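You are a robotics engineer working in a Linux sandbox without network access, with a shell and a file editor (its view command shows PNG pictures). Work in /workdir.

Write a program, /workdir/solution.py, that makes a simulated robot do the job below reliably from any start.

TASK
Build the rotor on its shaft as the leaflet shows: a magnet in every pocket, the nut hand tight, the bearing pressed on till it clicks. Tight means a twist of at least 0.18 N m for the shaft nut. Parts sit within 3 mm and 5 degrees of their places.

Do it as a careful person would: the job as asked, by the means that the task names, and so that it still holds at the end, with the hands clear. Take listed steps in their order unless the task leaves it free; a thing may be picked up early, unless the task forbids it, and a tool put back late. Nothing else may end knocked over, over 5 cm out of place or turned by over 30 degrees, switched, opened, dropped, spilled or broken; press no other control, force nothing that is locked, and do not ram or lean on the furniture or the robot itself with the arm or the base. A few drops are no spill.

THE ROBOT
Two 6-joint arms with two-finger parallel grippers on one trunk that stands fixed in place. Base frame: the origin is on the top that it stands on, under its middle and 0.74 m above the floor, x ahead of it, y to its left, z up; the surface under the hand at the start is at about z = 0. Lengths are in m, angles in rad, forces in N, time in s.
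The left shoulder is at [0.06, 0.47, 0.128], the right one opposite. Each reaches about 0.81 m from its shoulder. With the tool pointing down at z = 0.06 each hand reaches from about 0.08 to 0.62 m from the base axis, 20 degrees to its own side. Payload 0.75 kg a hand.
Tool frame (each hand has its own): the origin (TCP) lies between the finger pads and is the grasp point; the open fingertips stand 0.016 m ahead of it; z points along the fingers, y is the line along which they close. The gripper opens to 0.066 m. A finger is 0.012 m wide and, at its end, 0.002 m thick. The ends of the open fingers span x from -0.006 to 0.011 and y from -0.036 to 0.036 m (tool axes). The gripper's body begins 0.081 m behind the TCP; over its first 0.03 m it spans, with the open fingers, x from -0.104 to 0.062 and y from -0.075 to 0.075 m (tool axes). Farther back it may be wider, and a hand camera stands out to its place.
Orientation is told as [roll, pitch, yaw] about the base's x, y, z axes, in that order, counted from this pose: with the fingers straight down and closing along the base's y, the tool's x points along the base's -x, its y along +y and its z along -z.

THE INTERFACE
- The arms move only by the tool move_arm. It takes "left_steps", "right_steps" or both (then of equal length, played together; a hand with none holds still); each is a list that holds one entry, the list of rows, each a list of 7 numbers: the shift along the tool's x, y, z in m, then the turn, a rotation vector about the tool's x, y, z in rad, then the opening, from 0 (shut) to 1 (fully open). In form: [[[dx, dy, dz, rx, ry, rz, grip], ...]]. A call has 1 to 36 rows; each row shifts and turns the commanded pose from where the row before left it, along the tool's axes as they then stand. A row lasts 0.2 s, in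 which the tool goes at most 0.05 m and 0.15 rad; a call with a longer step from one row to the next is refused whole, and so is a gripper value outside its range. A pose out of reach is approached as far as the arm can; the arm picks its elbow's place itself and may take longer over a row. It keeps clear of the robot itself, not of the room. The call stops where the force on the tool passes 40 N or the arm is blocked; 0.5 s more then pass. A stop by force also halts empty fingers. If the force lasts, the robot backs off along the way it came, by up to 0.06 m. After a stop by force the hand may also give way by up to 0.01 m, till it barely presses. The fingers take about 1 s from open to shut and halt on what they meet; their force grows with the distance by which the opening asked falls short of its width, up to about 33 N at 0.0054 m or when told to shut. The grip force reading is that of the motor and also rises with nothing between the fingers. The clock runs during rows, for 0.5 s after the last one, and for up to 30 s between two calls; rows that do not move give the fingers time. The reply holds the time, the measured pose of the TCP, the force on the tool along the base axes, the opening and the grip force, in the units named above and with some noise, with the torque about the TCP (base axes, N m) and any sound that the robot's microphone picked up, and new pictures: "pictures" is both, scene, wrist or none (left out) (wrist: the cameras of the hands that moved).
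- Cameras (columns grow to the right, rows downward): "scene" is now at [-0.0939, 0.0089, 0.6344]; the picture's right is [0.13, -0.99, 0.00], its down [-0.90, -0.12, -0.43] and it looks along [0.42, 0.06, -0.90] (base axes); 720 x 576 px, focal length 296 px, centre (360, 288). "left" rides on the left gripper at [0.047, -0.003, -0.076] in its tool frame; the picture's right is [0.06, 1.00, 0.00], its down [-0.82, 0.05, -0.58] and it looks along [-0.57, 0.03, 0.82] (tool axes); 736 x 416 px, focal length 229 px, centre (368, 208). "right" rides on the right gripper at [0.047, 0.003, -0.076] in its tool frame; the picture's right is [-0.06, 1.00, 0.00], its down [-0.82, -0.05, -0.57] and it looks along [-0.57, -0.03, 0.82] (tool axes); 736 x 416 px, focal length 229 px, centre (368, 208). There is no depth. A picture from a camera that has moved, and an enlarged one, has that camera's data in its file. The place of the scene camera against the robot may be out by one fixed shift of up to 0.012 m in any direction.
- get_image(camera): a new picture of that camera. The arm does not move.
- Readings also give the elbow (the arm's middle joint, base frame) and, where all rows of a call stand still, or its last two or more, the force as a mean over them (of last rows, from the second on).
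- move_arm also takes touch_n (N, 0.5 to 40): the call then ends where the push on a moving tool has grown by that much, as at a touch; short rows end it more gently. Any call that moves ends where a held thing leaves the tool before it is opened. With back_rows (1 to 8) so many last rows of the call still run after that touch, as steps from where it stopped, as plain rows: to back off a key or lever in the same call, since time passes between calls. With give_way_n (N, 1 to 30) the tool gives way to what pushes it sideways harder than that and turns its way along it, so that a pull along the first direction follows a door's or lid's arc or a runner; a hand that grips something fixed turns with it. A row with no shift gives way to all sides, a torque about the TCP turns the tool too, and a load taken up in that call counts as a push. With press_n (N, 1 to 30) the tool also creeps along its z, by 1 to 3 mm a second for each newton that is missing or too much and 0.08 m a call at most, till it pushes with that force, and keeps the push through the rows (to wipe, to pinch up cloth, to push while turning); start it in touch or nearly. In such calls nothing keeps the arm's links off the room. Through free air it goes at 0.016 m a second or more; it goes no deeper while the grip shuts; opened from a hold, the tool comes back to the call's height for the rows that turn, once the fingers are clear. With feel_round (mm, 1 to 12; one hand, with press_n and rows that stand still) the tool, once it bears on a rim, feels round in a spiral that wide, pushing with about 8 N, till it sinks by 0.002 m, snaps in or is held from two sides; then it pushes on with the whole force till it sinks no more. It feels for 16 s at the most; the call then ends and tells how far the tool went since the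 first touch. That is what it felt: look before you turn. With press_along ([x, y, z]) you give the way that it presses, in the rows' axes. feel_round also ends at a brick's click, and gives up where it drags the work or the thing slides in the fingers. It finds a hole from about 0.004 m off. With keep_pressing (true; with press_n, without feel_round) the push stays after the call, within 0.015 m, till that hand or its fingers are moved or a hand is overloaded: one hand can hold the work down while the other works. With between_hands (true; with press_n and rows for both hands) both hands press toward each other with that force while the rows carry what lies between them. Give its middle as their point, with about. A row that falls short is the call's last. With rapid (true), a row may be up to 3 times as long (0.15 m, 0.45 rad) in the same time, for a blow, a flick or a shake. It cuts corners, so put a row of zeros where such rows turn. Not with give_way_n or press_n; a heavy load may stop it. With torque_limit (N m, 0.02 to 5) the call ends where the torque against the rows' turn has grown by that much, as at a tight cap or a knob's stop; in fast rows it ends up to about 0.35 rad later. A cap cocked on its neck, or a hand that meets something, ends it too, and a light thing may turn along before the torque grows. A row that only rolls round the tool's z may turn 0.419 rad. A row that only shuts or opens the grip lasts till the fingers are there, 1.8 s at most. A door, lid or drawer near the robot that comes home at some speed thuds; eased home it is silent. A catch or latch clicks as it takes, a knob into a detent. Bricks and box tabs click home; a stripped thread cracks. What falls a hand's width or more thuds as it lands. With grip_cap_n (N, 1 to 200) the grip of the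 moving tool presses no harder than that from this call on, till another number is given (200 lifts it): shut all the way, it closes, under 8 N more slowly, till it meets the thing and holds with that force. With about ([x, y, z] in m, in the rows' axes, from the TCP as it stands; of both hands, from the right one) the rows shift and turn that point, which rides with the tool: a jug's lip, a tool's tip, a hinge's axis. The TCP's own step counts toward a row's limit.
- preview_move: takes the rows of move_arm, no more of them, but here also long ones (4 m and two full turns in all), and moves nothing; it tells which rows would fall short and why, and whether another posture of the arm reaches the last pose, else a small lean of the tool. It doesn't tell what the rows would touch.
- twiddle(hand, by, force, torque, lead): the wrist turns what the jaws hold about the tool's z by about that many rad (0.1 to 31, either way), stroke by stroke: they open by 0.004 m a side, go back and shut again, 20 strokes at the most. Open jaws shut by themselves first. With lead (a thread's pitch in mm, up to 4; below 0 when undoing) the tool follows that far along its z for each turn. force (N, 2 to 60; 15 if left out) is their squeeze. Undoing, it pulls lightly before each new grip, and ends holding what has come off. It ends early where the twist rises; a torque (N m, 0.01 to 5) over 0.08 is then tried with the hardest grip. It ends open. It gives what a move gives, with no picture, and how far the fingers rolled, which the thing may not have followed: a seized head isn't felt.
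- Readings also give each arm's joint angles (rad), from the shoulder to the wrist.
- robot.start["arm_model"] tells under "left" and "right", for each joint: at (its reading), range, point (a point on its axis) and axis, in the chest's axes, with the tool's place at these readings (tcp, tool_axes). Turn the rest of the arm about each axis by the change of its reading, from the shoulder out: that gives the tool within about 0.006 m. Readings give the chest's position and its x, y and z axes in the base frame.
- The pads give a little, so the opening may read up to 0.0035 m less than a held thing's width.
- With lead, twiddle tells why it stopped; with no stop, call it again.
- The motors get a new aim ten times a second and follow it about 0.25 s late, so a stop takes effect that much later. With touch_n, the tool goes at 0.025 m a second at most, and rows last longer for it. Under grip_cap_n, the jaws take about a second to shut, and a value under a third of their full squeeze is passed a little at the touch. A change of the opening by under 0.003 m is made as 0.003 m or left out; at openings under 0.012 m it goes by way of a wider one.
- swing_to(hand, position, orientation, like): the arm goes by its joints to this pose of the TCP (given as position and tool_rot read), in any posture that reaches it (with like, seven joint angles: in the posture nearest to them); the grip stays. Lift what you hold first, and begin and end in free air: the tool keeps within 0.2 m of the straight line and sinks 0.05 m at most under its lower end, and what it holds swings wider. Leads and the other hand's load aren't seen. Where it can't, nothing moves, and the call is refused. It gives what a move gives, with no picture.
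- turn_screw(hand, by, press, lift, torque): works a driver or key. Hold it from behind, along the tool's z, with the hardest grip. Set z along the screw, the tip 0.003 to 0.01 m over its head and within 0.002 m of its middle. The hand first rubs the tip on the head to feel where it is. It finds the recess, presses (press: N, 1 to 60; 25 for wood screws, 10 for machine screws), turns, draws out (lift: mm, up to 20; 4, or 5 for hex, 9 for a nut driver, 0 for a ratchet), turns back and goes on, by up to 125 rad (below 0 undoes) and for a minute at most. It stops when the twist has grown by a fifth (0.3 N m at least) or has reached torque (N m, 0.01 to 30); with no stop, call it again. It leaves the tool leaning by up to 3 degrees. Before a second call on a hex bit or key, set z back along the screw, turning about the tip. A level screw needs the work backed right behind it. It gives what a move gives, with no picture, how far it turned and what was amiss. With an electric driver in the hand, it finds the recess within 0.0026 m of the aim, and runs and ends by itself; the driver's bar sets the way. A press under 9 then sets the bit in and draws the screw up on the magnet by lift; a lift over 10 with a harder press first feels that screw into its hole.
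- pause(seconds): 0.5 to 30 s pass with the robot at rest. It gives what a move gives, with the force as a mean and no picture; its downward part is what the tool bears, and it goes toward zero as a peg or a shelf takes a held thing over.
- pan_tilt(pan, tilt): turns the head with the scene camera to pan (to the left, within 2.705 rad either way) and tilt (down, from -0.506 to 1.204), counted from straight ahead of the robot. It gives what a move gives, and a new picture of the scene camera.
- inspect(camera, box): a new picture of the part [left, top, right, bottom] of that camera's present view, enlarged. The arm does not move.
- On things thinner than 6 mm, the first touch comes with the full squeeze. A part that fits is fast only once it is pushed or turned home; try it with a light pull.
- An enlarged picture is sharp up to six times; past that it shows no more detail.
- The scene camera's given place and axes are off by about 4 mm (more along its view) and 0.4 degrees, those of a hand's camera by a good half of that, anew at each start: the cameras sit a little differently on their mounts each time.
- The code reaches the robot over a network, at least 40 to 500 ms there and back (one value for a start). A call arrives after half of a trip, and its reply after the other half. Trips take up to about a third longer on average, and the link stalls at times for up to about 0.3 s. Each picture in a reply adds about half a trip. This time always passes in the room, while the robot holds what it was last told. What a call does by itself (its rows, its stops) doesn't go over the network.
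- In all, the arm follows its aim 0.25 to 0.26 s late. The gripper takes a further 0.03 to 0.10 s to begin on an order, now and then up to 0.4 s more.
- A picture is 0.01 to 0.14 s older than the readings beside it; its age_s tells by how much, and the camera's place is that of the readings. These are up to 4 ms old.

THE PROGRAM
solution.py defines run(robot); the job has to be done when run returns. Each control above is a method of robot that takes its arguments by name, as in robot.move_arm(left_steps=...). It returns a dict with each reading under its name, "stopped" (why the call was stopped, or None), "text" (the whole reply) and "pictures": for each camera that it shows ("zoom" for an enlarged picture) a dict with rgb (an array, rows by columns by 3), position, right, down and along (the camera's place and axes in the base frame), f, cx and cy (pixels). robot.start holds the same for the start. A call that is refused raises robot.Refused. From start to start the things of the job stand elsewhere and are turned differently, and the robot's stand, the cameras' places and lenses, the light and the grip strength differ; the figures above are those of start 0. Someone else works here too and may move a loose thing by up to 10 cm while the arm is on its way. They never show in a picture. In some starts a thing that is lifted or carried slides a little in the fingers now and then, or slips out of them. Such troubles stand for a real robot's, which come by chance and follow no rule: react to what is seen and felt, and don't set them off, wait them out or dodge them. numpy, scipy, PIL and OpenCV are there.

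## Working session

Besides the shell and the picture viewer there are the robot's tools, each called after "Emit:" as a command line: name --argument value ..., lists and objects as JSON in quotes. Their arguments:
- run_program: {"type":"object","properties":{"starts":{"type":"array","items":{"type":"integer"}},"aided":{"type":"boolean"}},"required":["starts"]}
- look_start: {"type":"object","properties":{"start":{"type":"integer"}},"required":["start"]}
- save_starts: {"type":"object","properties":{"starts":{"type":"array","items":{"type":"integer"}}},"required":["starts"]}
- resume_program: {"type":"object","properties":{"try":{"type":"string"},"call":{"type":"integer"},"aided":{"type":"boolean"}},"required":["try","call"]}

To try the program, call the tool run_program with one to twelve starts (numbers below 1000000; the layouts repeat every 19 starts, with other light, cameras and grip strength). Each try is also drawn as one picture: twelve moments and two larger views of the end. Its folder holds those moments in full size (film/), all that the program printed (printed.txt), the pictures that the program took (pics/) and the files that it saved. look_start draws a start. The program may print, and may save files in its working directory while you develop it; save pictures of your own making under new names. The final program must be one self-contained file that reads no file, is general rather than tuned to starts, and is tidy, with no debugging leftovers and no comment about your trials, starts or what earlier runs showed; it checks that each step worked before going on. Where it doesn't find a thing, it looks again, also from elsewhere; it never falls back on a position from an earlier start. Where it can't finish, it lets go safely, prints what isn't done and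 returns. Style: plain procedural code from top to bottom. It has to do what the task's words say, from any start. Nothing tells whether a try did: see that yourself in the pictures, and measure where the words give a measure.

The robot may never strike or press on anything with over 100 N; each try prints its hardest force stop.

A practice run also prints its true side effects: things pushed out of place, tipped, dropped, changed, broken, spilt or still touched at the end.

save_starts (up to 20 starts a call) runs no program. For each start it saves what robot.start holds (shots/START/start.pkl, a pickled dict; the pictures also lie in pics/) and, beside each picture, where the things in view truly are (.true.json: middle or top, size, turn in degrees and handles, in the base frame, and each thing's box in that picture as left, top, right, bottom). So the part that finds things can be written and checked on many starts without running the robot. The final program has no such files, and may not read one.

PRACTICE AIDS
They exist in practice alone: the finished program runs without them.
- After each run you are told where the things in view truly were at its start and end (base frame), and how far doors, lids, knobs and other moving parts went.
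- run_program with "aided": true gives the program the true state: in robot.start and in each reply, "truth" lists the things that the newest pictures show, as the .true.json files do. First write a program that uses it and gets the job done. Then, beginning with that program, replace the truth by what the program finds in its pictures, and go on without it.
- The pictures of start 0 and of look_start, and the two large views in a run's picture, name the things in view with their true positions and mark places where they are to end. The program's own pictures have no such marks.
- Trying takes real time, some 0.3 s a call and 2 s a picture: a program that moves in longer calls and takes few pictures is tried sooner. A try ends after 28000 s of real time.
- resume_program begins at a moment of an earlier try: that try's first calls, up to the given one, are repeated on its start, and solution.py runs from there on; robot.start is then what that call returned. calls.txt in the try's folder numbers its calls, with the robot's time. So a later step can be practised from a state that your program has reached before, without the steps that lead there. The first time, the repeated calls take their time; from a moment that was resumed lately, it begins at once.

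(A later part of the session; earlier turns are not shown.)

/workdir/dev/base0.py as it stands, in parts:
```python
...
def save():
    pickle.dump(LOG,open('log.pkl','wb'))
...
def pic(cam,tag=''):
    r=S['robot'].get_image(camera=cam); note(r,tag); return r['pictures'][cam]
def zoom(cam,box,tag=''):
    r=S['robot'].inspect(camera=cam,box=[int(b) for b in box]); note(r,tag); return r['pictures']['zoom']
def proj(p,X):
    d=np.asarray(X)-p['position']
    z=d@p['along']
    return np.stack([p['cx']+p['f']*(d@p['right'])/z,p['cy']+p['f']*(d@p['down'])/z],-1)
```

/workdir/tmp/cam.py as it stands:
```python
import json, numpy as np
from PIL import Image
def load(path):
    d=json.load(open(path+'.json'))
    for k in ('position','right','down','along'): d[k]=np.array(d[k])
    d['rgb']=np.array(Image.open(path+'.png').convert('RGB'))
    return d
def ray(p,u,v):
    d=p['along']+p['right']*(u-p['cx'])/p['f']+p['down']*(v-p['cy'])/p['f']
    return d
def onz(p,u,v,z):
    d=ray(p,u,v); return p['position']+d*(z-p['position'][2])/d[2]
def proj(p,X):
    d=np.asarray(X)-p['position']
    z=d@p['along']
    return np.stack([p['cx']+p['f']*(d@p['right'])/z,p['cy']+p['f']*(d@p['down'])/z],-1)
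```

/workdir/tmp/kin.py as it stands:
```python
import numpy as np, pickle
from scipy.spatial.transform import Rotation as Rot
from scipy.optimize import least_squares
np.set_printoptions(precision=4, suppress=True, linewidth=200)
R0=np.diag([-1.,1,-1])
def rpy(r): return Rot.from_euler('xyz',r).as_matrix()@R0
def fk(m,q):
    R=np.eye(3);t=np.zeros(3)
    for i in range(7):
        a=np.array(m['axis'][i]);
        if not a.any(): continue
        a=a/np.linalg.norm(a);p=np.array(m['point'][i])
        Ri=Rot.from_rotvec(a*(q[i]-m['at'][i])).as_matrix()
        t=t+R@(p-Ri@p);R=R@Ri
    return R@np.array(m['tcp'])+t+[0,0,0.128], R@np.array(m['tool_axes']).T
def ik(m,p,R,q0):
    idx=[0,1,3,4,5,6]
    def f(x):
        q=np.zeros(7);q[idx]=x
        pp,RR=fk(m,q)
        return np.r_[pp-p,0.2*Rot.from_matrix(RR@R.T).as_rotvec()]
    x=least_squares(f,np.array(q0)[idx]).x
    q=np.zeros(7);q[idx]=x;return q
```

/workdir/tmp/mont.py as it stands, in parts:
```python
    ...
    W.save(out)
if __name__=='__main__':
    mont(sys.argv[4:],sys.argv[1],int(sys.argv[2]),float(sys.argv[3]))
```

Emit:
run_program --starts '[0]' --aided true

```text
start 0: the program ran to its end; ended at 23 s after 16 calls; force stops 0; side effects: none; picture: runs/006_start0/film.png
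truly, at the start (base frame, m): lamination stack middle [0.351, 0.041, 0.016], turned 68.0 degrees; brass end disc middle [0.215, 0.142, 0.017], turned -120.0 degrees; brass end disc middle [0.215, 0.238, 0.017], turned -40.0 degrees; magnet blank middle [0.222, -0.14, 0.02], turned -90.0 degrees; magnet blank middle [0.222, -0.19, 0.02], turned -90.0 degrees; magnet blank middle [0.222, -0.24, 0.02], turned -90.0 degrees; magnet blank middle [0.278, -0.14, 0.02], turned -90.0 degrees; magnet blank middle [0.278, -0.19, 0.02], turned -90.0 degrees; magnet blank middle [0.278, -0.24, 0.02], turned -90.0 degrees; shaft nut middle [0.348, -0.096, 0.005], turned 174.0 degrees; rotor bearing middle [0.109, -0.245, 0.005], turned -10.0 degrees; clipboard middle [0.515, 0.46, 0.009], turned -95.0 degrees; rotor leaflet middle [0.521, 0.073, 0.133], turned -95.0 degrees
truly, at the end (base frame, m): lamination stack middle [0.351, 0.041, 0.016], turned 68.0 degrees; brass end disc middle [0.215, 0.142, 0.017], turned -120.0 degrees; brass end disc middle [0.215, 0.238, 0.017], turned -40.0 degrees; magnet blank middle [0.222, -0.14, 0.02], turned -90.0 degrees; magnet blank middle [0.222, -0.19, 0.02], turned -90.0 degrees; magnet blank middle [0.222, -0.24, 0.02], turned -90.0 degrees; magnet blank middle [0.278, -0.14, 0.02], turned -90.0 degrees; magnet blank middle [0.278, -0.19, 0.02], turned -90.0 degrees; magnet blank middle [0.278, -0.24, 0.02], turned -90.0 degrees; shaft nut middle [0.348, -0.096, 0.005], turned 174.0 degrees; rotor bearing middle [0.109, -0.245, 0.005], turned -10.0 degrees; clipboard middle [0.515, 0.46, 0.009], turned -95.0 degrees
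-0.02, 0.08]
right_finger_gap: 0.066
right_gripper_force: 0.0
right_joint angles: [1.091, -0.103, 0.0, 2.058, 2.161, 0.457, 0.124]
right_elbow: [0.0729, -0.4452, 0.433]
chest position: [-0.0, -0.0, 0.1281]
chest axes: [[1.0, 0.0, 0.0], [0.0, 1.0, 0.0], [0.0, 0.0, 1.0]]
head pan, tilt: [0.134, 1.129]
, 0.0, 0.0]
right_finger_gap: 0.066
right_gripper_force: 0.1
right_joint angles: [1.094, -0.099, 0.0, 2.061, 2.155, 0.447, -1.433]
right_elbow: [0.0729, -0.444, 0.4319]
chest position: [-0.0, -0.0, 0.1281]
chest axes: [[1.0, 0.0, 0.0], [0.0, 1.0, 0.0], [0.0, 0.0, 1.0]]
head pan, tilt: [0.134, 1.129]
-0.02, 0.02]
right_finger_gap: 0.066
right_gripper_force: 0.1
right_joint angles: [1.096, -0.099, 0.0, 2.063, 2.162, 0.447, 1.686]
right_elbow: [0.0729, -0.444, 0.4319]
chest position: [-0.0, -0.0, 0.1281]
chest axes: [[1.0, 0.0, 0.0], [0.0, 1.0, 0.0], [0.0, 0.0, 1.0]]
head pan, tilt: [0.134, 1.129]
0.01, -0.08]
right_finger_gap: 0.066
right_gripper_force: 0.2
right_joint angles: [0.756, 0.033, 0.0, 1.969, 2.068, 2.011, 1.363]
right_elbow: [0.1111, -0.4219, 0.4259]
chest position: [-0.0, -0.0, 0.1281]
chest axes: [[1.0, 0.0, 0.0], [0.0, 1.0, 0.0], [0.0, 0.0, 1.0]]
head pan, tilt: [0.134, 1.129]
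```

```bash
cd /workdir; cat > tmp/a.py <<'EOF'
import sys; sys.path.insert(0,'tmp')
from kin import *
from cam import *
import cv2,glob
L=pickle.load(open('runs/006_start0/log.pkl','rb'))
fs=sorted(glob.glob('runs/006_start0/pics/*zoom.png'))
zs=[(t,r) for t,r,_ in L if t in('side','bottom')]
prev=[L[i-1][1] for i,(t,r,_) in enumerate(L) if t in('side','bottom')]
outs=[]
for f,(t,r),pr in zip(fs,zs,prev):
    p=load(f[:-4]); print(f,list(r.keys())[:5], list(pr.keys())[:5])
    im=np.clip((p['rgb']/255.)**0.5*255,0,255).astype(np.uint8)
    outs.append(im)
Image.fromarray(np.vstack([np.hstack(outs[:2]),np.hstack((outs[2:]+[outs[0]*0])[:2])])).save('tmp/m.png')
EOF
python3 tmp/a.py
```

```text
runs/006_start0/pics/005_zoom.png ['stopped', 'text', '3.60 times; it has an f, cx and cy of its own', 'truth'] ['stopped', 'text', 'taken', 'truth']
runs/006_start0/pics/009_zoom.png ['stopped', 'text', '3.60 times; it has an f, cx and cy of its own', 'truth'] ['stopped', 'text', 'taken', 'truth']
runs/006_start0/pics/014_zoom.png ['stopped', 'text', '3.60 times; it has an f, cx and cy of its own', 'truth'] ['stopped', 'text', 'taken', 'truth']
runs/006_start0/pics/019_zoom.png ['stopped', 'text', '3.60 times; it has an f, cx and cy of its own', 'truth'] ['stopped', 'text', 'taken', 'truth']
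```

View /workdir/tmp/m.png

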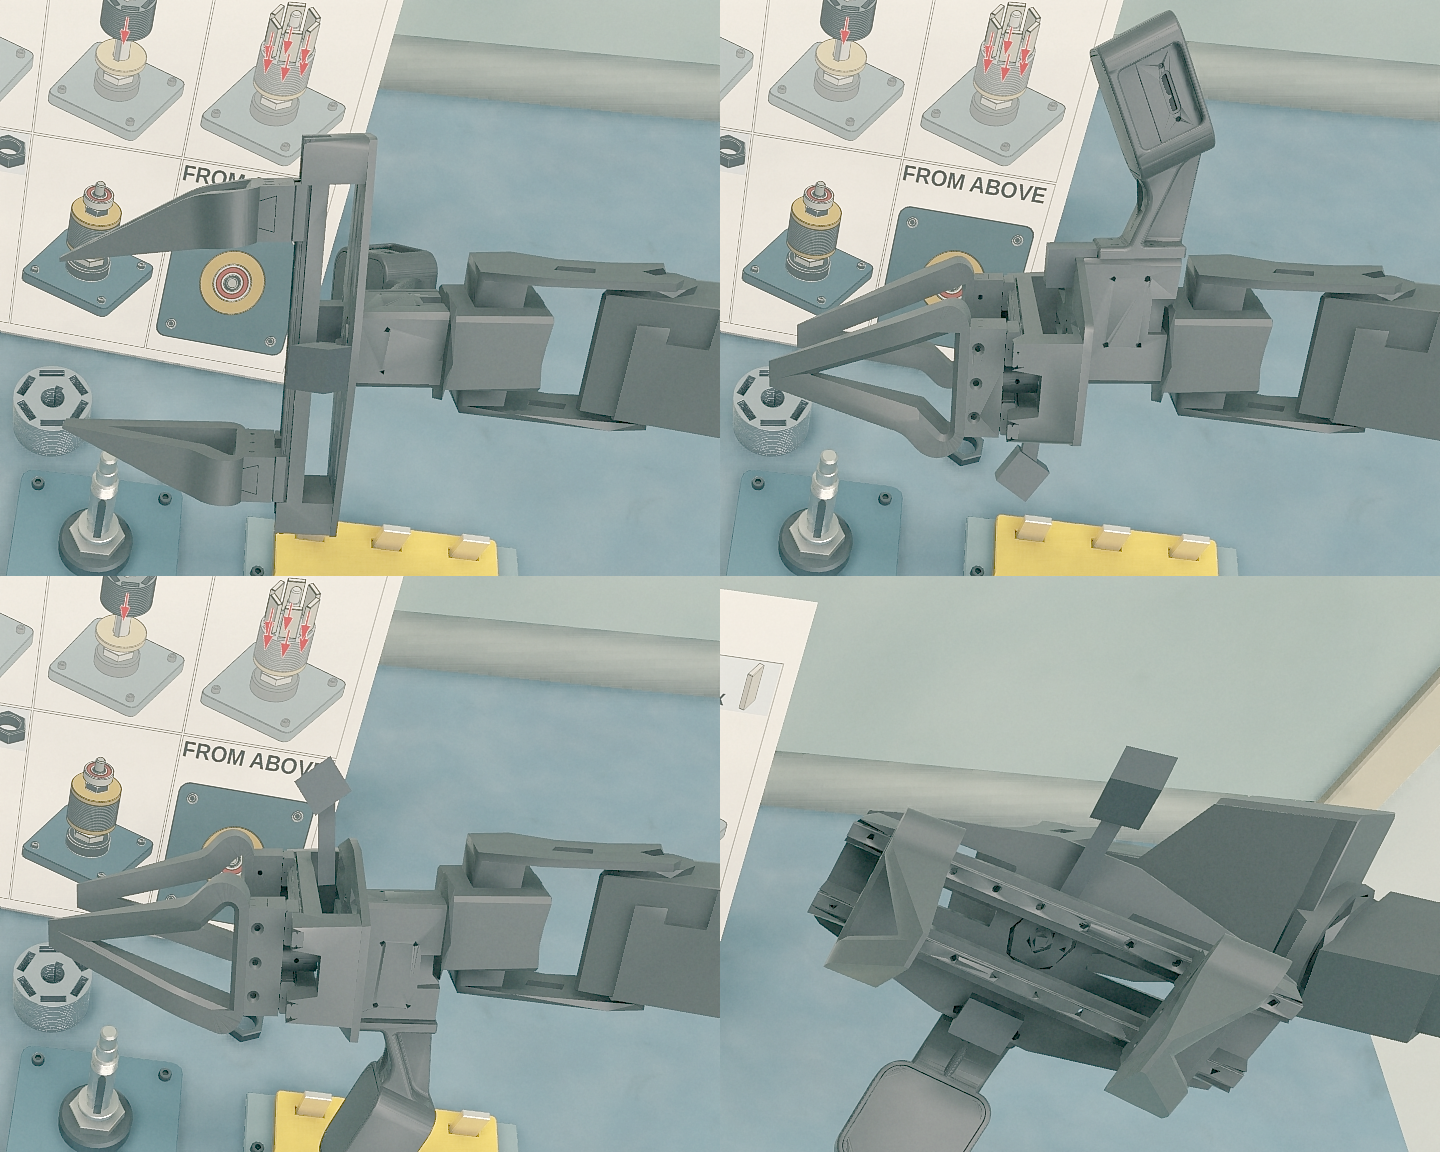

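```bash
cd /workdir; cat > tmp/ba.py <<'EOF'
import sys; sys.path.insert(0,'tmp')
from cam import *
from scipy.optimize import least_squares
from scipy.spatial.transform import Rotation as Rot
import cv2
np.set_printoptions(precision=4, suppress=True, linewidth=200)
def crop(path,box,scale,out,gamma=0.7,grid=20):
    im=np.array(Image.open(path).convert('RGB'))
    im=((im/255.)**gamma*255).astype(np.uint8)
    c=cv2.resize(im[box[1]:box[3],box[0]:box[2]],None,fx=scale,fy=scale,interpolation=cv2.INTER_CUBIC)
    for x in range((box[0]//grid+1)*grid,box[2],grid):
        X=int((x-box[0])*scale); cv2.line(c,(X,0),(X,8),(255,0,0),1); cv2.putText(c,str(x),(X-12,20),0,0.35,(255,0,0),1)
    for y in range((box[1]//grid+1)*grid,box[3],grid):
        Y=int((y-box[1])*scale); cv2.line(c,(0,Y),(8,Y),(255,0,0),1); cv2.putText(c,str(y),(10,Y+4),0,0.35,(255,0,0),1)
    if out: Image.fromarray(c).save(out)
    return c
if __name__=='__main__':
    a=crop('runs/004_start0/pics/032_zoom.png',(230,40,520,416),3,None)
    b=crop('runs/004_start0/pics/039_zoom.png',(200,0,420,376),3,None)
    Image.fromarray(np.hstack([a,b])).save('tmp/m.png')
EOF
python3 tmp/ba.py
```

```text
(no output)
```

View /workdir/tmp/m.png

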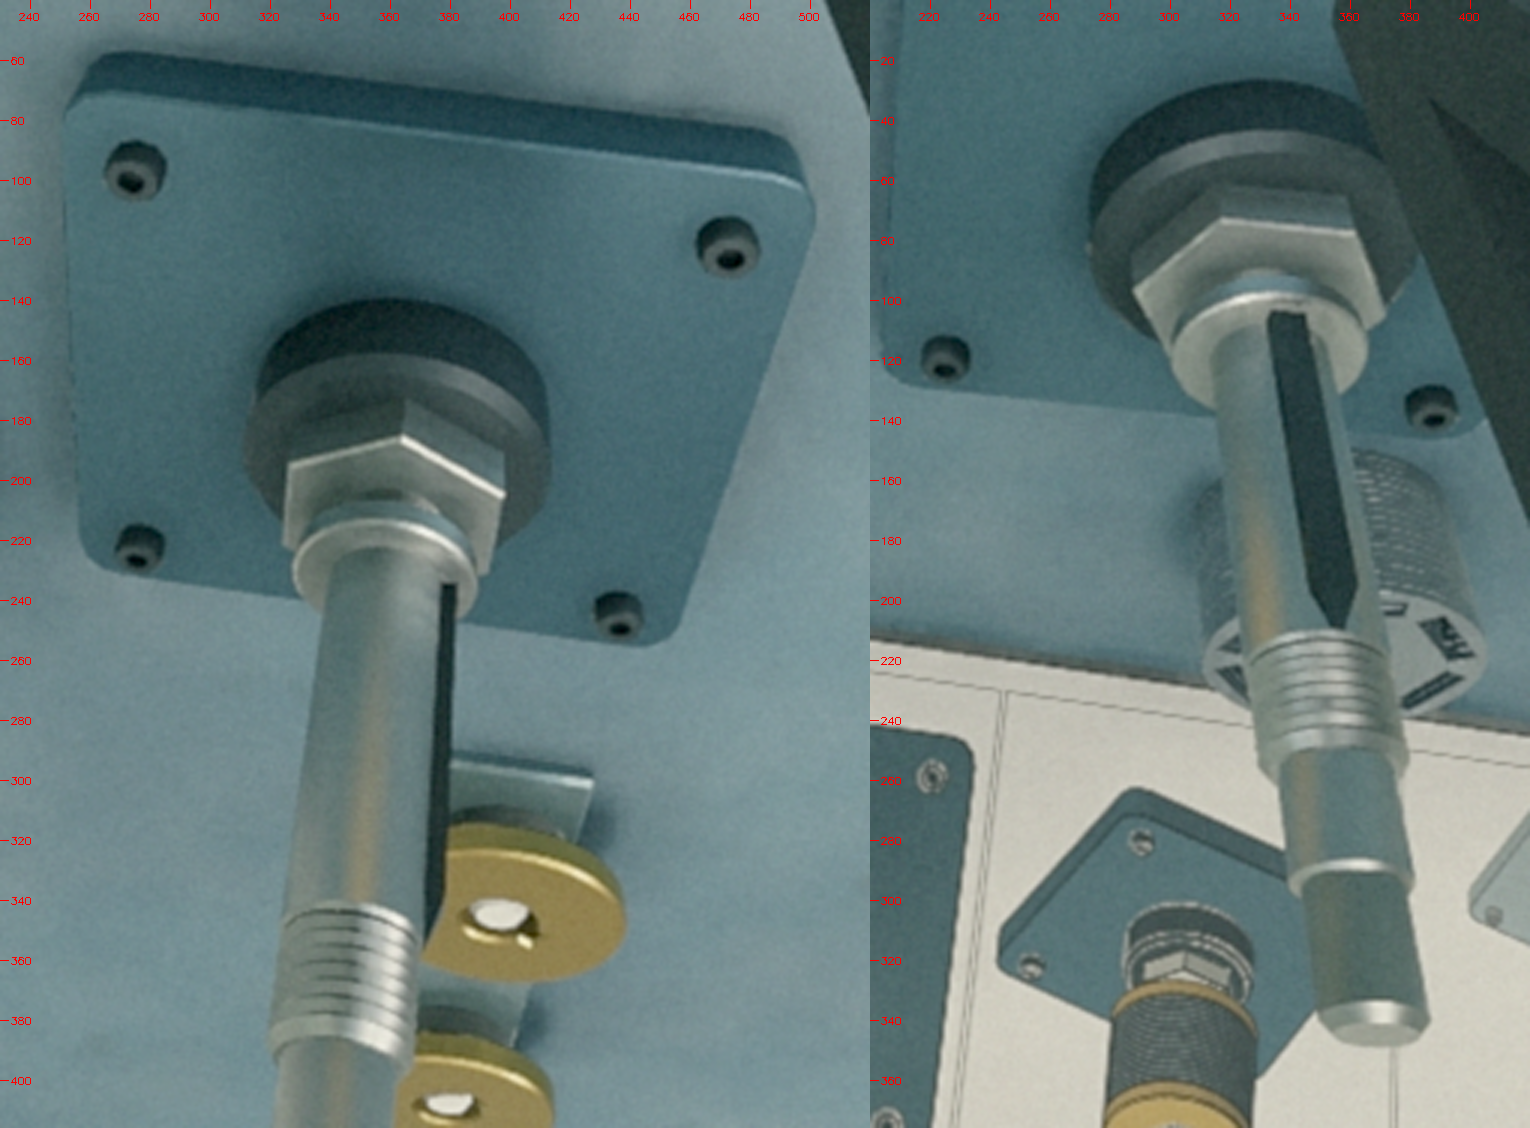

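```bash
cd /workdir; cat > tmp/ba1.py <<'EOF'
import sys; sys.path.insert(0,'tmp')
from ba import *
names=['004_start0/pics/032_zoom','004_start0/pics/039_zoom','003_start0/pics/074_zoom','003_start0/pics/082_zoom','002_start0/pics/006_zoom','002_start0/pics/007_zoom','002_start0/pics/008_zoom']
P=[load('runs/'+n) for n in names]
cid=[0,1,2,3,4,4,4]
par=dict(s=43,zs=17,R=18.5,zh=34,zh0=24,zt=124,rh=24,zp=12,zh1=22,rc=12,zc=40,zth=84,zth1=94,z12=108,a=55,rk=10,zk=80,wk=2,zk1=84)
keys=list(par)
def obs(q):
    s,zs,R,zh,zt=q['s'],q['zs'],q['R'],q['zh'],q['zt'];c=np.cos(np.pi/6)
    return [
    (0,(s,-s,zs),(273.5,100.5)),(0,(-s,-s,zs),(473,126)),(0,(s,s,zs),(276,225)),(0,(-s,s,zs),(436,248)),
    (0,(0,-R,zh),(364.5,185.5)),(0,(R*c,-R/2,zh),(326.5,195)),(0,(-R*c,-R/2,zh),(397.5,204.5)),(0,(0,-R,q['zh0']),(365,173)),
    (0,(0,-8,q['zth']),(349,341)),(0,(0,-8,q['zth1']),(346,380)),(0,(0,-q['rc'],q['zc']),(360,213)),
    (0,(0,-q['a'],q['zp']),(374,85.5)),(0,(0,-q['a'],0),(375,72.5)),(0,(0,-q['rh'],q['zp']),(367,139.5)),(0,(0,-q['rh'],q['zh1']),(366,158)),
    (1,(-R*c,-R/2,zh),(318,73)),(1,(-R*c,R/2,zh),(360,76)),(1,(0,-R,zh),(288.5,96.5)),(1,(0,R,zh),(371.5,104.5)),(1,(s,-s,zs),(225,123)),(1,(s,s,zs),(388,140)),(1,(0,0,zt),(368,343)),
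    (1,(-q['rk'],0,q['zc']),(339.5,104)),(1,(-q['rk'],0,q['zk1']),(357,209)),(1,(-q['rk'],-q['wk'],q['zk']),(349.5,196)),(1,(-q['rk'],q['wk'],q['zk']),(362.5,195)),(1,(-5.5,-2.5,q['z12']),(361,286)),
    (2,(s,-s,zs),(261,231)),(2,(s,s,zs),(579,253)),(2,(0,0,zt),(392,291)),(2,(0,-R,zh),(345,91)),(2,(0,R,zh),(511,103)),(2,(-R*c,-R/2,zh),(390,7)),(2,(-R*c,R/2,zh),(478,14)),
    (3,(s,-s,zs),(284,9)),(3,(-s,-s,zs),(647,18)),(3,(s,s,zs),(290,339)),(3,(-s,s,zs),(588,358)),(3,(0,0,zt),(442,355)),(3,(0,-R,zh),(452,135)),
    (4,(s,s,zs),(236,258)),(4,(s,-s,zs),(440,283)),(4,(-s,s,zs),(209,440)),(4,(-s,-s,zs),(424,467)),(4,(0,0,zt),(350,216)),(4,(101,41,32),(260,124)),(4,(98,-96,9),(567,197)),
    (5,(28,-140,36),(226,182)),(5,(28,-240,36),(541,219)),(5,(-28,-140,36),(224,337)),(5,(-28,-240,36),(552,379)),
    (6,(-35,238,20),(216.5,268)),(6,(-35,142,20),(537,307)),
    ]
def camx(p,x):
    p=dict(p);R=Rot.from_rotvec(x[3:]).as_matrix()
    p['position']=p['position']+x[:3]
    for k in('right','down','along'):p[k]=R@p[k]
    return p
def f(x):
    q=dict(zip(keys,x[:len(keys)]));C=x[len(keys):].reshape(-1,6)
    r=[proj(camx(P[i],C[cid[i]]),np.array(X)/1000+[.25,0,0])-uv for i,X,uv in obs(q)]
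    return np.r_[np.ravel(r),(x[:len(keys)]-list(par.values()))*0.05,C[4,3:]*100,(q['zth']-q['zk1'])*0.2]
s=least_squares(f,np.r_[list(par.values()),np.zeros(30)],loss='soft_l1',x_scale='jac')
print(dict(zip(keys,s.x.round(1).tolist())));C=s.x[len(keys):].reshape(-1,6);print(np.c_[C[:,:3]*1000,np.degrees(C[:,3:])]);print(s.fun.round(1))
np.save('tmp/C.npy',C)
EOF
python3 tmp/ba1.py
```

```text
{'s': 43.1, 'zs': 16.6, 'R': 18.0, 'zh': 34.4, 'zh0': 27.5, 'zt': 123.3, 'rh': 20.6, 'zp': 9.7, 'zh1': 21.2, 'rc': 14.3, 'zc': 45.1, 'zth': 88.5, 'zth1': 99.0, 'z12': 111.3, 'a': 52.5, 'rk': 9.5, 'zk': 85.1, 'wk': 2.1, 'zk1': 89.7}
[[ 9.4441 -0.1942  2.9325 -5.4905 -4.7348  7.7576]
 [ 0.6515 -2.4696 -5.1722 -4.4341 -5.1525  7.3566]
 [-3.4285  1.9755 -6.4019 -5.1534 -5.2416  5.0771]
 [ 3.2957  4.1412  2.6069 -5.8498 -5.9498  4.8797]
 [ 7.2455  3.0831 -0.7905 -0.0659  0.0311  0.1488]]
[-0.2  0.1 -0.7 -0.9 -0.2  0.6  0.  -0.8 -0.9  0.2 -0.4  0.1 -0.1 -0.  -0.3 -0.   0.   0.  -0.5 -0.   0.9  0.1  1.   0.   1.   0.2  0.8  0.1  0.2  0.  -1.  -0.8  1.4  0.8 -0.3 -0.1  0.4  0.5  0.4
 -0.1 -0.2 -0.2  1.4 -0.2 -0.5  0.   1.2 -0.2 -0.2 -1.  -0.3  1.3 -2.7  0.1  0.6  0.1 -0.3  2.1  0.1  0.2  0.1 -3.1 -0.1 -4.9 -0.4  2.1 -0.  -0.1 -0.7 -0.6 -0.2  0.3  0.9  0.5 -0.5 -0.1 -0.1 -0.
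  1.2 -0.1  0.2 -0.1  0.1 -0.8  0.3  0.3 -0.1  0.2  0.   0.2 -1.1  0.7  1.8  0.8  0.1 -0.5  1.1  0.2 -0.5  0.3 -1.1 -1.3 -0.7 -0.7  0.5  0.4  0.  -0.  -0.   0.   0.2 -0.  -0.2 -0.1 -0.   0.1  0.3
  0.2  0.2  0.2 -0.1 -0.   0.3  0.   0.3 -0.1  0.1  0.3 -0.2]
```

```bash
cd /workdir; cat > dev/vis0.py <<'EOF'
import cv2
import numpy as np
from scipy.spatial.transform import Rotation

UP = np.array([0.0, 0.0, 1.0])
ANY = (0, 0, 0)
DARK = (0.58, 0.58, 0.58)
YELLOW = (-0.6, -0.2, 0.8)
RED = (-0.8, 0.6, 0.2)

def rot(v): return Rotation.from_rotvec(v).as_matrix()
def rotvec(R): return Rotation.from_matrix(R).as_rotvec()
def rz(a): return rot([0, 0, a])
def unit(v): return v / np.maximum(np.linalg.norm(v, axis=-1, keepdims=True), 1e-12)

def edge_rows(xy, tangent, z, seen, colour):
    n = len(xy)
    t = np.c_[tangent, np.zeros(n)]
    out = np.cross(t, UP)
    facing = {'top': np.tile(UP, (n, 1)), 'near': out, 'far': -out}[seen]
    return np.c_[xy / 1000, np.full(n, z / 1000), t, facing, np.tile(colour, (n, 1))]

def ring(radius, z, n, seen='top', colour=ANY, at=(0, 0), arc=(0, 360)):
    a = np.radians(arc[0] + (np.arange(n) + 0.5) / n * (arc[1] - arc[0]))
    return edge_rows(radius * np.c_[np.cos(a), np.sin(a)] + at, np.c_[-np.sin(a), np.cos(a)], z, seen, colour)

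def line(a, b, z, n, seen='top', colour=ANY):
    a, b = np.array(a, float), np.array(b, float)
    s = np.linspace(0, 1, n + 2)[1:-1, None]
    return edge_rows(a + s * (b - a), np.tile(unit(b - a), (n, 1)), z, seen, colour)

def placed(edges, R, p=(0, 0, 0)):
    return np.c_[edges[:, :3] @ R.T + p, edges[:, 3:6] @ R.T, edges[:, 6:9] @ R.T, edges[:, 9:]]

def repeated(edges, n):
    return np.vstack([placed(edges, rz(2 * np.pi * k / n)) for k in range(n)])

def box(hx, hy, z, nx, ny, seen='top', colour=ANY, at=(0, 0), cut=0):
    sides = np.vstack([line((hx, cut - hy), (hx, hy - cut), z, ny, seen, colour), line((hx - cut, hy), (cut - hx, hy), z, nx, seen, colour)])
    return placed(repeated(sides, 2), np.eye(3), (at[0] / 1000, at[1] / 1000, 0))

def hexagon(across, z, n, seen='top', colour=ANY):
    h = across / 2
    return repeated(line((h * 0.577, h), (-h * 0.577, h), z, n, seen, colour), 6)

def camera(pic):
    return np.c_[pic['right'], pic['down'], pic['along']], np.array(pic['position'])

def project(pic, X):
    return X[..., :2] / np.maximum(X[..., 2:], 1e-3) * pic['f'] + [pic['cx'] - 0.5, pic['cy'] - 0.5]

def prepared(pic, blur=0.8):
    return cv2.GaussianBlur(np.sqrt(pic['rgb'].astype(np.float32) * 255), (0, 0), blur)

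def sample(img, uv):
    uv = uv.astype(np.float32)
    return cv2.remap(img, uv[..., 0], uv[..., 1], cv2.INTER_LINEAR, borderMode=cv2.BORDER_REPLICATE)

def in_picture(pic, E):
    """E: edges in the camera's frame."""
    uv = project(pic, E[:, :3])
    t = unit(project(pic, E[:, :3] + 1e-4 * E[:, 3:6]) - uv)
    h, w = pic['rgb'].shape[:2]
    ok = (E[:, 2] > 0.02) & (np.sum(E[:, 6:9] * unit(E[:, :3]), 1) < -0.08) & np.all((uv > 4) & (uv < [w - 5, h - 5]), 1)
    return uv, t, np.c_[-t[:, 1], t[:, 0]], ok

def edge_offsets(img, uv, t, n, colour, reach):
    s = np.arange(-np.ceil(reach) - 2, np.ceil(reach) + 2.1, 0.5)
    prof = sum(sample(img, uv[:, None] + k * t[:, None] + s[:, None] * n[:, None]) for k in (-1.5, 0, 1.5)) / 3
    g = prof[:, 2:] - prof[:, :-2]
    s = s[1:-1]
    known = np.any(colour != 0, 1)
    g = np.where(known[:, None], np.einsum('nkc,nc->nk', g, colour), np.linalg.norm(g, axis=2))
    peak = (g[:, 1:-1] >= g[:, :-2]) & (g[:, 1:-1] > g[:, 2:]) & (g[:, 1:-1] > 2.0)
    score = np.where(peak, np.sqrt(np.abs(g[:, 1:-1])) * np.exp(-0.5 * (s[1:-1] / (0.7 * reach)) ** 2), 0)
    k = score.argmax(1) + 1
    i = np.arange(len(uv))
    a, b, c = g[i, k - 1], g[i, k], g[i, k + 1]
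    off = s[k] + 0.25 * (a - c) / np.minimum(a - 2 * b + c, -1e-6)
    return off, np.where(score.max(1) > 0, b, 0)
EOF
cat > tmp/ba2.py <<'EOF'
import sys; sys.path.insert(0,'tmp'); sys.path.insert(0,'dev')
from ba import *
from vis0 import *
def behind(E,C,cyl):
    hid=np.zeros(len(E),bool);P=E[:,:3]*1000;D=C*1000-P
    for r,z0,z1 in cyl:
        a=np.clip((z0-P[:,2])/D[:,2],0,1);b=np.clip((z1-P[:,2])/D[:,2],0,1)
        s=np.clip(-np.sum(P[:,:2]*D[:,:2],1)/np.sum(D[:,:2]**2,1),a,b)
        hid|=(np.linalg.norm(P[:,:2]+s[:,None]*D[:,:2],axis=1)<r)&(P[:,2]<z0+0.3)
    return hid
def joint(P,cams,cid,model,par,free,reaches,cyl=lambda q:[],extra=None,out='tmp/m.png',scale=2,cols=2,boxes=None):
    """cams: list of (R,p) camera poses in the object frame"""
    imgs=[prepared(p) for p in P]
    par=dict(par)
    def getE(q,i,cs,Em=None):
        R,p=cs[cid[i]]
        return placed(model(q) if Em is None else Em,R.T,-R.T@p)
    def upd(x):
        q=dict(par); q.update(zip(free,x[:len(free)]))
        C=x[len(free):].reshape(-1,6)
        return q,[(rot(c[3:]/1000)@R,p+c[:3]/1000) for c,(R,p) in zip(C,cams)]
    for reach in reaches:
        obs=[]
        for i,p in enumerate(P):
            E=getE(par,i,cams); uv,t,n,ok=in_picture(p,E)
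            ok&=~behind(model(par),cams[cid[i]][1],cyl(par))
            off,g=edge_offsets(imgs[i],uv,t,n,E[:,9:12],reach)
            ok&=g>0
            obs.append((ok,(uv+off[:,None]*n)[ok],n[ok],np.sqrt(np.minimum(g[ok]/8,1))))
        x0=np.r_[[par[k] for k in free],np.zeros(6*len(cams))]
        def f(x):
            q,cs=upd(x);Em=model(q)
            r=[w*np.sum((project(P[i],getE(q,i,cs,Em)[ok,:3])-tg)*n,1) for i,(ok,tg,n,w) in enumerate(obs)]
            return np.concatenate(r+[(x-x0)[:len(free)]*0.3,(x-x0)[len(free):]*0.03]+([extra(q,cs)] if extra else []))
        s=least_squares(f,x0,loss='cauchy',f_scale=max(0.4,reach/5),max_nfev=8)
        par,cams=upd(s.x)
    print({k:round(float(v),2) for k,v in par.items()}, 'med',np.median(np.abs(s.fun)))
    tiles=[]
    for i,p in enumerate(P):
        E=getE(par,i,cams); uv,t,n,ok=in_picture(p,E); ok&=~behind(model(par),cams[cid[i]][1],cyl(par))
        im=cv2.resize(((p['rgb']/255.)**0.7*255).astype(np.uint8),None,fx=scale,fy=scale,interpolation=cv2.INTER_CUBIC)
        for u in uv[ok]: cv2.circle(im,tuple(int(v) for v in np.round(((u+0.5)*scale-0.5)*16)),16,(255,0,0),-1,cv2.LINE_AA,4)
        c=(np.median(uv[ok],0)*scale).astype(int); hw,hh=boxes or (380,380)
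        im=cv2.copyMakeBorder(im,hh,hh,hw,hw,0); tiles.append(im[c[1]:c[1]+2*hh,c[0]:c[0]+2*hw])
    while len(tiles)%cols: tiles.append(tiles[0]*0)
    Image.fromarray(np.vstack([np.hstack(tiles[i:i+cols]) for i in range(0,len(tiles),cols)])).save(out)
    return par,cams
if __name__=='__main__':
    names=['004_start0/pics/032_zoom','004_start0/pics/039_zoom','003_start0/pics/074_zoom','003_start0/pics/082_zoom','002_start0/pics/006_zoom','004_start0/pics/041_zoom']
    P=[load('runs/'+n) for n in names]; cid=[0,1,2,3,4,1]
    C=np.load('tmp/C.npy')
    cams=[(rot(c[3:])@camera(p)[0],p['position']+c[:3]-[.25,0,0]) for p,c in zip(P,C)]
    par=dict(s=43,a=52.5,at=52.3,zp=9.8,rs=4.3,zs=16,rh=22,zh1=22,rh2=19.5,zh2=25,af=31.2,zh=34.4,rc=13,zc=43,zt=123.3,rt=4,rt1=5,zt1=122,wk=2.1,rk=9.5,zth=88.5,r8=8,z12=111,r12=6,r15=7.8,z15=98.5)
    def vline(x,y,z0,z1,n,facing,colour):
        z=np.linspace(z0,z1,n)
        return np.c_[np.full(n,x/1000),np.full(n,y/1000),z/1000,np.tile([0,0,np.sign(z1-z0)],(n,1)),np.tile(facing,(n,1)),np.tile(colour,(n,1))]
    def model(q):
        return np.vstack([box(q['at'],q['at'],q['zp'],14,14,'far',cut=6),box(q['a'],q['a'],0,14,14,'near',cut=6),
          repeated(np.vstack([ring(q['rs'],q['zs'],16,'far',DARK,at=(q['s'],q['s'])),ring(q['rs'],q['zp'],16,'near',DARK,at=(q['s'],q['s']))]),4),
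          ring(q['rh'],q['zp'],48,'near',DARK),ring(q['rh'],q['zh1'],48,'top'),ring(q['rh2'],q['zh2'],48,'near'),placed(hexagon(q['af'],q['zh'],6),rz(np.pi/2)),
          ring(q['rc'],q['zc'],36),ring(q['rt'],q['zt'],24,'near'),ring(q['rt1'],q['zt1'],24),ring(q['r12'],q['z12'],24),ring(q['r15'],q['z15'],24),ring(q['r8'],q['zth'],24,'near'),
          vline(-q['rk'],q['wk'],48,82,12,(-1,0,0),ANY),vline(-q['rk'],-q['wk'],48,82,12,(-1,0,0),ANY)])
    cyl=lambda q:[(22,10,22),(17,25,34),(13,35,43),(8.5,44,98),(6.5,99,111),(5.3,112,122)]
    par,cams=joint(P,cams,cid,model,par,[k for k in par if k not in('s',)],[5,4,3,2,2,1.5],cyl,boxes=(330,380),cols=3,scale=2)
    import pickle; pickle.dump(cams,open('tmp/cams.pkl','wb'))
EOF
python3 tmp/ba2.py
```

```text
{'s': 43.0, 'a': 55.33, 'at': 50.82, 'zp': 11.25, 'rs': 4.42, 'zs': 13.71, 'rh': 23.9, 'zh1': 22.46, 'rh2': 21.99, 'zh2': 24.9, 'af': 31.24, 'zh': 31.93, 'rc': 13.02, 'zc': 42.16, 'zt': 121.16, 'rt': 3.78, 'rt1': 5.0, 'zt1': 119.81, 'wk': 2.42, 'rk': 9.85, 'zth': 86.77, 'r8': 8.08, 'z12': 108.55, 'r12': 6.02, 'r15': 7.88, 'z15': 96.22} med 0.20937827035886175
```

View /workdir/tmp/m.png

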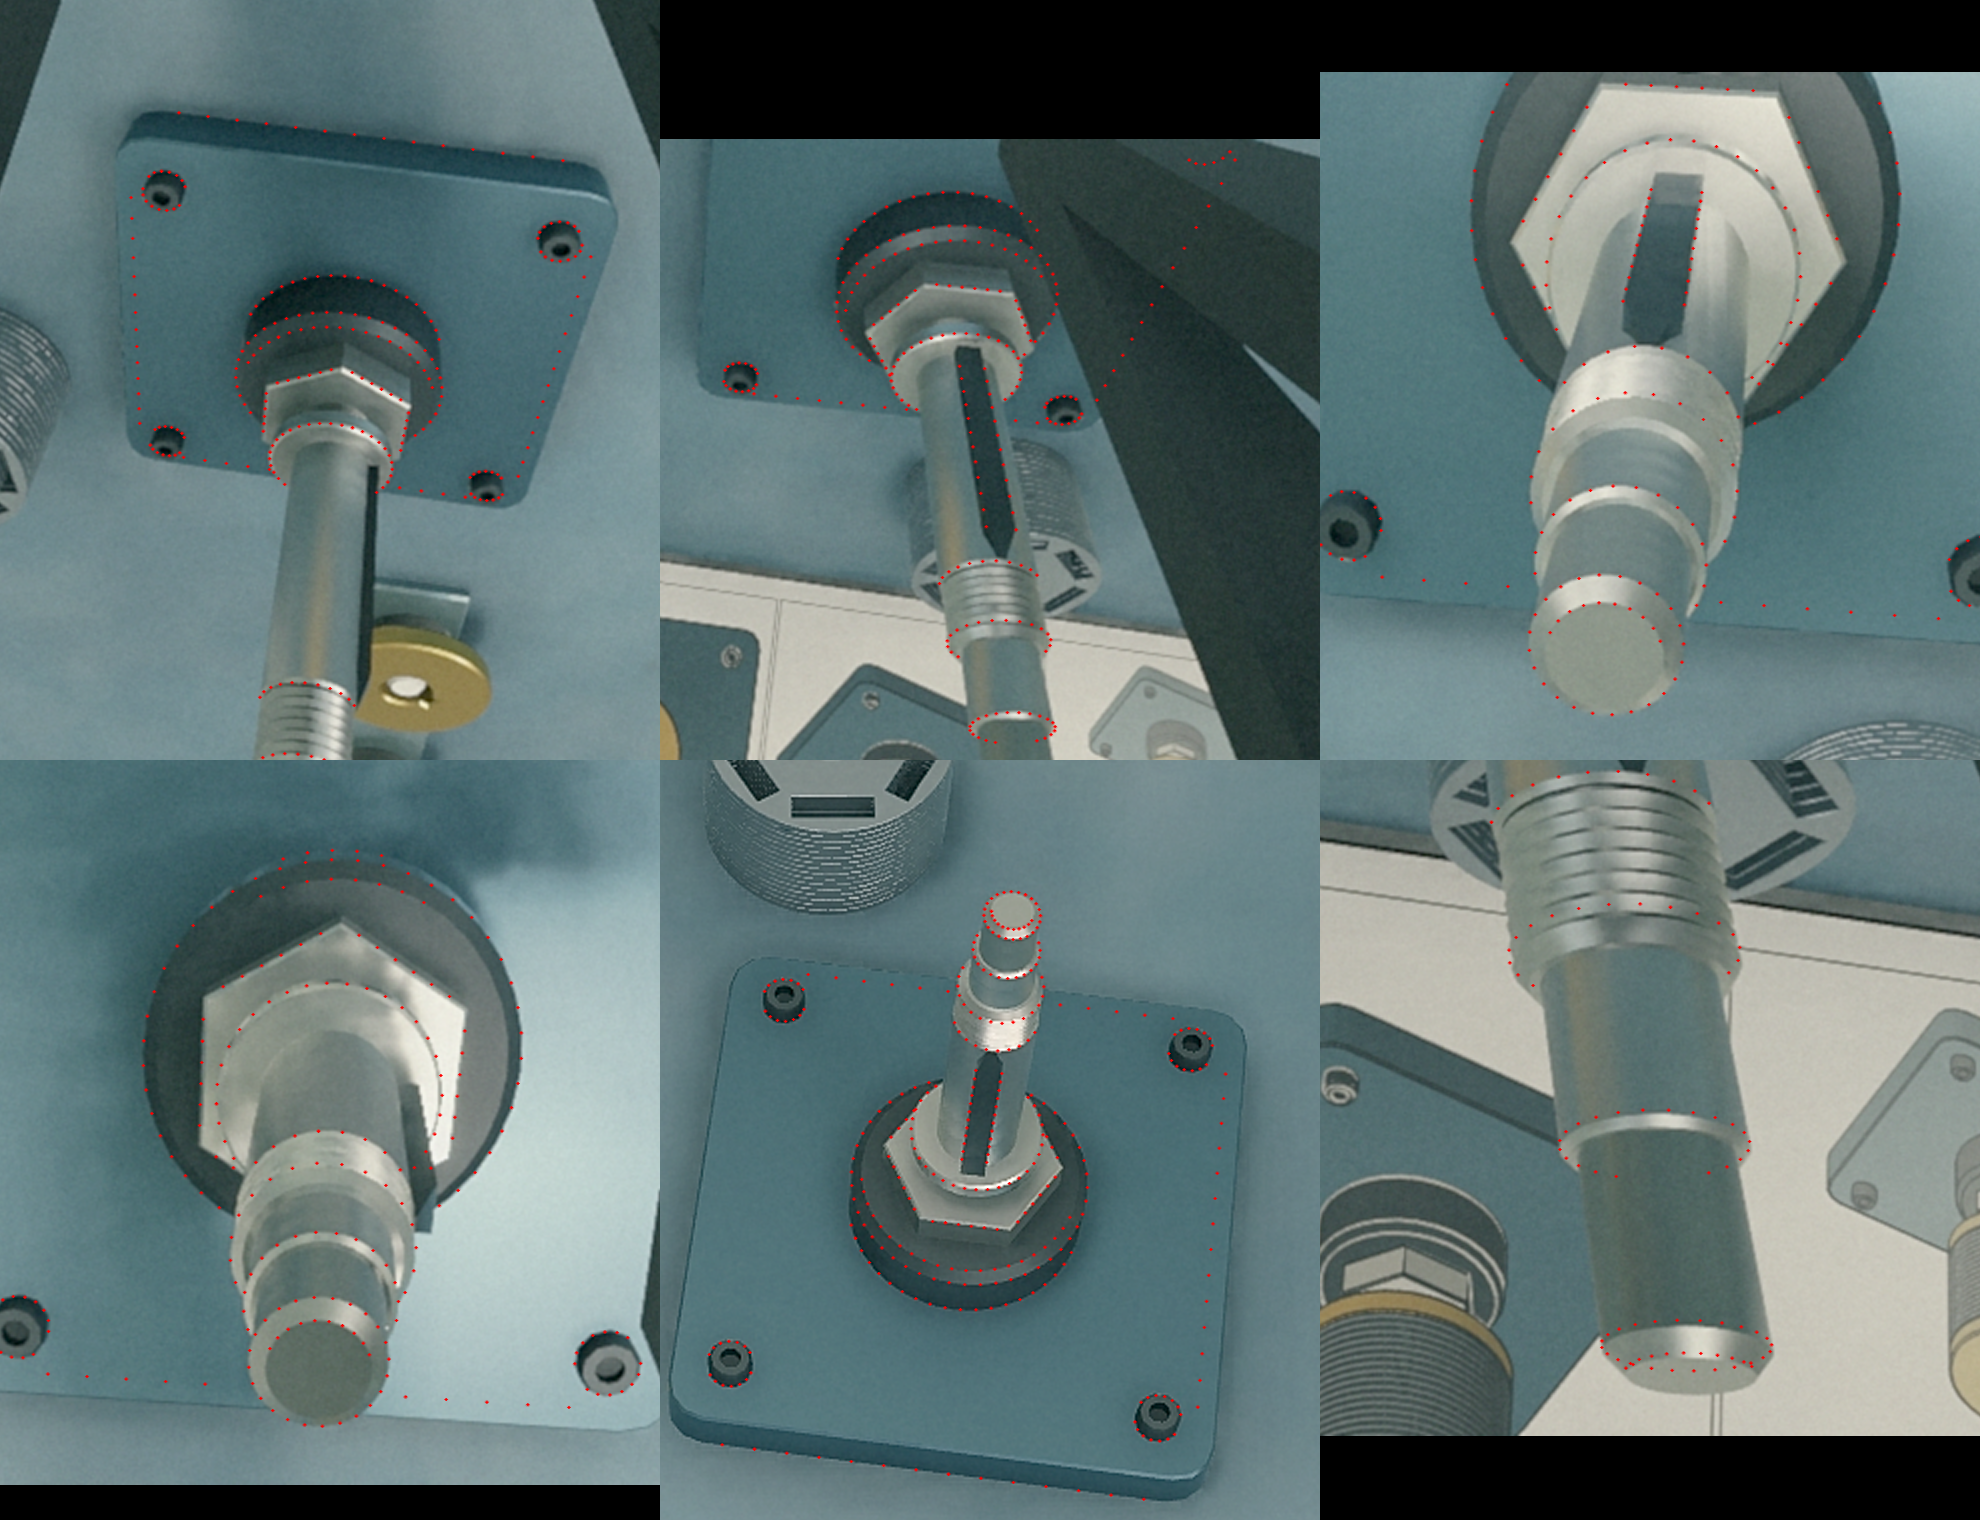

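```bash
cd /workdir; sed -i 's/a=52.5,at=52.3,zp=9.8,rs=4.3,zs=16,rh=22,zh1=22,rh2=19.5,zh2=25,af=31.2,zh=34.4,rc=13,zc=43,zt=123.3,rt=4,rt1=5,zt1=122,wk=2.1,rk=9.5,zth=88.5,r8=8,z12=111,r12=6,r15=7.8,z15=98.5/a=55,at=55,zp=12,rs=4.3,zs=16,rh=24,zh1=24,rh2=22,zh2=26,af=31.2,zh=34,rc=13,zc=44,zt=123.3,rt=3.8,rt1=5,zt1=122,wk=2.4,rk=9.85,zth=88.7,r8=8,z12=110.5,r12=6,r15=7.8,z15=98.3/; s/ring(q\[.rs.\],q\[.zp.\],16/ring(q["rs"],12,16/; s/ring(q\[.rh.\],q\[.zp.\],48/ring(q["rh"],12,48/' tmp/ba2.py; python3 tmp/ba2.py
cat > tmp/ba3.py <<'EOF'
import sys; sys.path.insert(0,'tmp'); sys.path.insert(0,'dev')
from ba2 import *
import pickle
def aim(p,X,uv,err):
    """camera pose in an object's frame such that X projects to uv"""
    R,c=camera(p); R=rot(np.radians(err))@R
    d=R@np.array([(uv[0]-p['cx'])/p['f'],(uv[1]-p['cy'])/p['f'],1]); return R,d
def setup(name,X,uv,dist,err,yaw):
    p=load('runs/'+name); R,d=aim(p,X,uv,err)
    if dist is None: dist=(X[2]-p['position'][2])/d[2]
    c=np.array([0,0,X[2]])-d*dist
    Y=rz(-np.radians(yaw)); return p,(Y@R,Y@c)
ER=(-5.2,-5.2,7.5)
which=sys.argv[1]
if which=='stack':
    A=[setup('004_start0/pics/026_zoom',(0,0,.032),(374,277),None,ER,68),setup('002_start0/pics/006_zoom',(0,0,.032),(260,124),None,(0,0,0),68)]
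    par=dict(r=27,rp=19.5,hw=9,ht=3,rb=8.5,kw=2.7,kr=11)
    LIGHT=DARK
    def model(q):
        return np.vstack([ring(q['r'],32,60,'far'),ring(q['r'],32,60,'near'),repeated(box(q['ht'],q['hw'],32,3,8,'top',DARK,at=(q['rp'],0)),6),ring(q['rb'],32,24,'top',DARK,arc=(-68,248)),
          line((-q['kw'],-q['kr']),(q['kw'],-q['kr']),32,4,'top',DARK),line((q['kw'],-q['kr']),(q['kw'],-8.2),32,3,'top',DARK),line((-q['kw'],-8.2),(-q['kw'],-q['kr']),32,3,'top',DARK),ring(q['r'],0,60,'near')])
    free=[k for k in par if k!='r']
if which=='disc':
    A=[setup('004_start0/pics/049_zoom',(0,0,.02),(396,258),None,(0,0,0),-120),setup('002_start0/pics/008_zoom',(0,0,.02),(537,308),None,(0,0,0),-120),setup('002_start0/pics/008_zoom',(0,0,.02),(216,266),None,(0,0,0),-40)]
    par=dict(r=27,zf=19.4,zn=14.6,rb=8.8,kw=3,kr=11.5,ri=26.2)
    def model(q):
        return np.vstack([ring(q['r'],q['zf'],60,'far',YELLOW),ring(q['r'],q['zn'],60,'near',YELLOW),ring(q['rb'],20,24,'top',arc=(-68,248)),
          line((-q['kw'],-q['kr']),(q['kw'],-q['kr']),20,4),line((q['kw'],-q['kr']),(q['kw'],-8.2),20,3),line((-q['kw'],-8.2),(-q['kw'],-q['kr']),20,3)])
    free=['rb','kw','kr']
if which=='bearing':
    A=[setup('004_start0/pics/014_zoom',(0,0,.01),(533,244),None,ER,0),setup('002_start0/pics/009_zoom',(0,0,.01),(340,268),None,(0,0,0),0)]
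    par=dict(r=16,r1=13,r2=9,rb=7)
    def model(q):
        return np.vstack([ring(q['r'],9.2,60,'far'),ring(q['r1'],10,48,'top',RED),ring(q['r2'],10,36,'top',-np.array(RED)),ring(q['rb'],10,24)])
    free=['r1','r2','rb']
if which=='nut':
    A=[setup('004_start0/pics/020_zoom',(0,0,.009),(410,320),None,ER,174),setup('002_start0/pics/007_zoom',(0,0,.009),(78,32),None,(0,0,0),174)]
    par=dict(af=24,rb=8.3,z=9,rb0=8)
    def model(q):
        return np.vstack([hexagon(q['af'],q['z'],8,'far',DARK),hexagon(q['af'],q['z'],8,'near'),hexagon(q['af'],0,8,'near',DARK),ring(q['rb'],q['z'],36),ring(q['rb0'],0,36,'far')])
    free=['rb','rb0']
par,cams=joint([a[0] for a in A],[a[1] for a in A],list(range(len(A))),model,par,free,[16,12,8,6,4,3,2,2],out=f'tmp/{which}.png',boxes=(250,250),cols=len(A),scale=1.7)
for a,c in zip(A,cams): print(np.degrees(rotvec(c[0]@a[1][0].T)),(c[1]-a[1][1])*1000)
EOF
for w in stack disc bearing nut; do python3 tmp/ba3.py $w; done; python3 - <<'EOF'
from PIL import Image
W=Image.new('RGB',(2000,1000))
for n,xy in (('stack',(0,0)),('disc',(1000,0)),('bearing',(0,500)),('nut',(1000,500))): W.paste(Image.open(f'/workdir/tmp/{n}.png').crop((0,0,1000,500)),xy)
W.resize((1600,800),Image.LANCZOS).save('/workdir/tmp/m.png')
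EOF
```

```text
{'s': 43.0, 'a': 54.95, 'at': 54.29, 'zp': 11.68, 'rs': 4.41, 'zs': 14.58, 'rh': 23.9, 'zh1': 23.19, 'rh2': 21.99, 'zh2': 25.62, 'af': 31.26, 'zh': 32.63, 'rc': 13.02, 'zc': 42.81, 'zt': 121.74, 'rt': 3.88, 'rt1': 5.02, 'zt1': 120.14, 'wk': 2.43, 'rk': 9.82, 'zth': 87.19, 'r8': 8.12, 'z12': 108.88, 'r12': 6.04, 'r15': 7.77, 'z15': 97.13} med 0.18144488998561367
{'r': 27.0, 'rp': 20.74, 'hw': 8.76, 'ht': 2.73, 'rb': 8.17, 'kw': 2.61, 'kr': 10.74} med 0.14823190188316582
[-0.4452  0.8852 -2.2905] [-1.7451  2.1736  3.7363]
[-0.2726  0.0177  0.045 ] [-0.0315  2.5509 -2.1178]
{'r': 27.0, 'zf': 19.4, 'zn': 14.6, 'rb': 8.28, 'kw': 2.96, 'kr': 11.33, 'ri': 26.2} med 0.1269994000909639
[-0.0342 -3.2861  1.1032] [-4.1576 -2.6554  9.3433]
[-0.0243 -0.5524 -2.2813] [-13.1667 -11.0096   4.035 ]
[-0.1774 -0.0308 -1.9614] [-12.8251   4.5043   1.6491]
{'r': 16.0, 'r1': 13.3, 'r2': 9.43, 'rb': 7.18} med 0.23570949992406945
[-0.6516  0.3224 -0.0067] [ 0.2833 -0.9189  4.9185]
[0.0583 0.198  0.037 ] [-3.3464  7.5714 15.5538]
{'af': 24.0, 'rb': 8.23, 'z': 9.0, 'rb0': 8.45} med 0.21130349162685855
[3.1764 0.432  0.0345] [-0.3123 -4.6943  7.5802]
[ 0.2227 -3.9867  0.4191] [-28.473   -2.7875  54.1048]
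```

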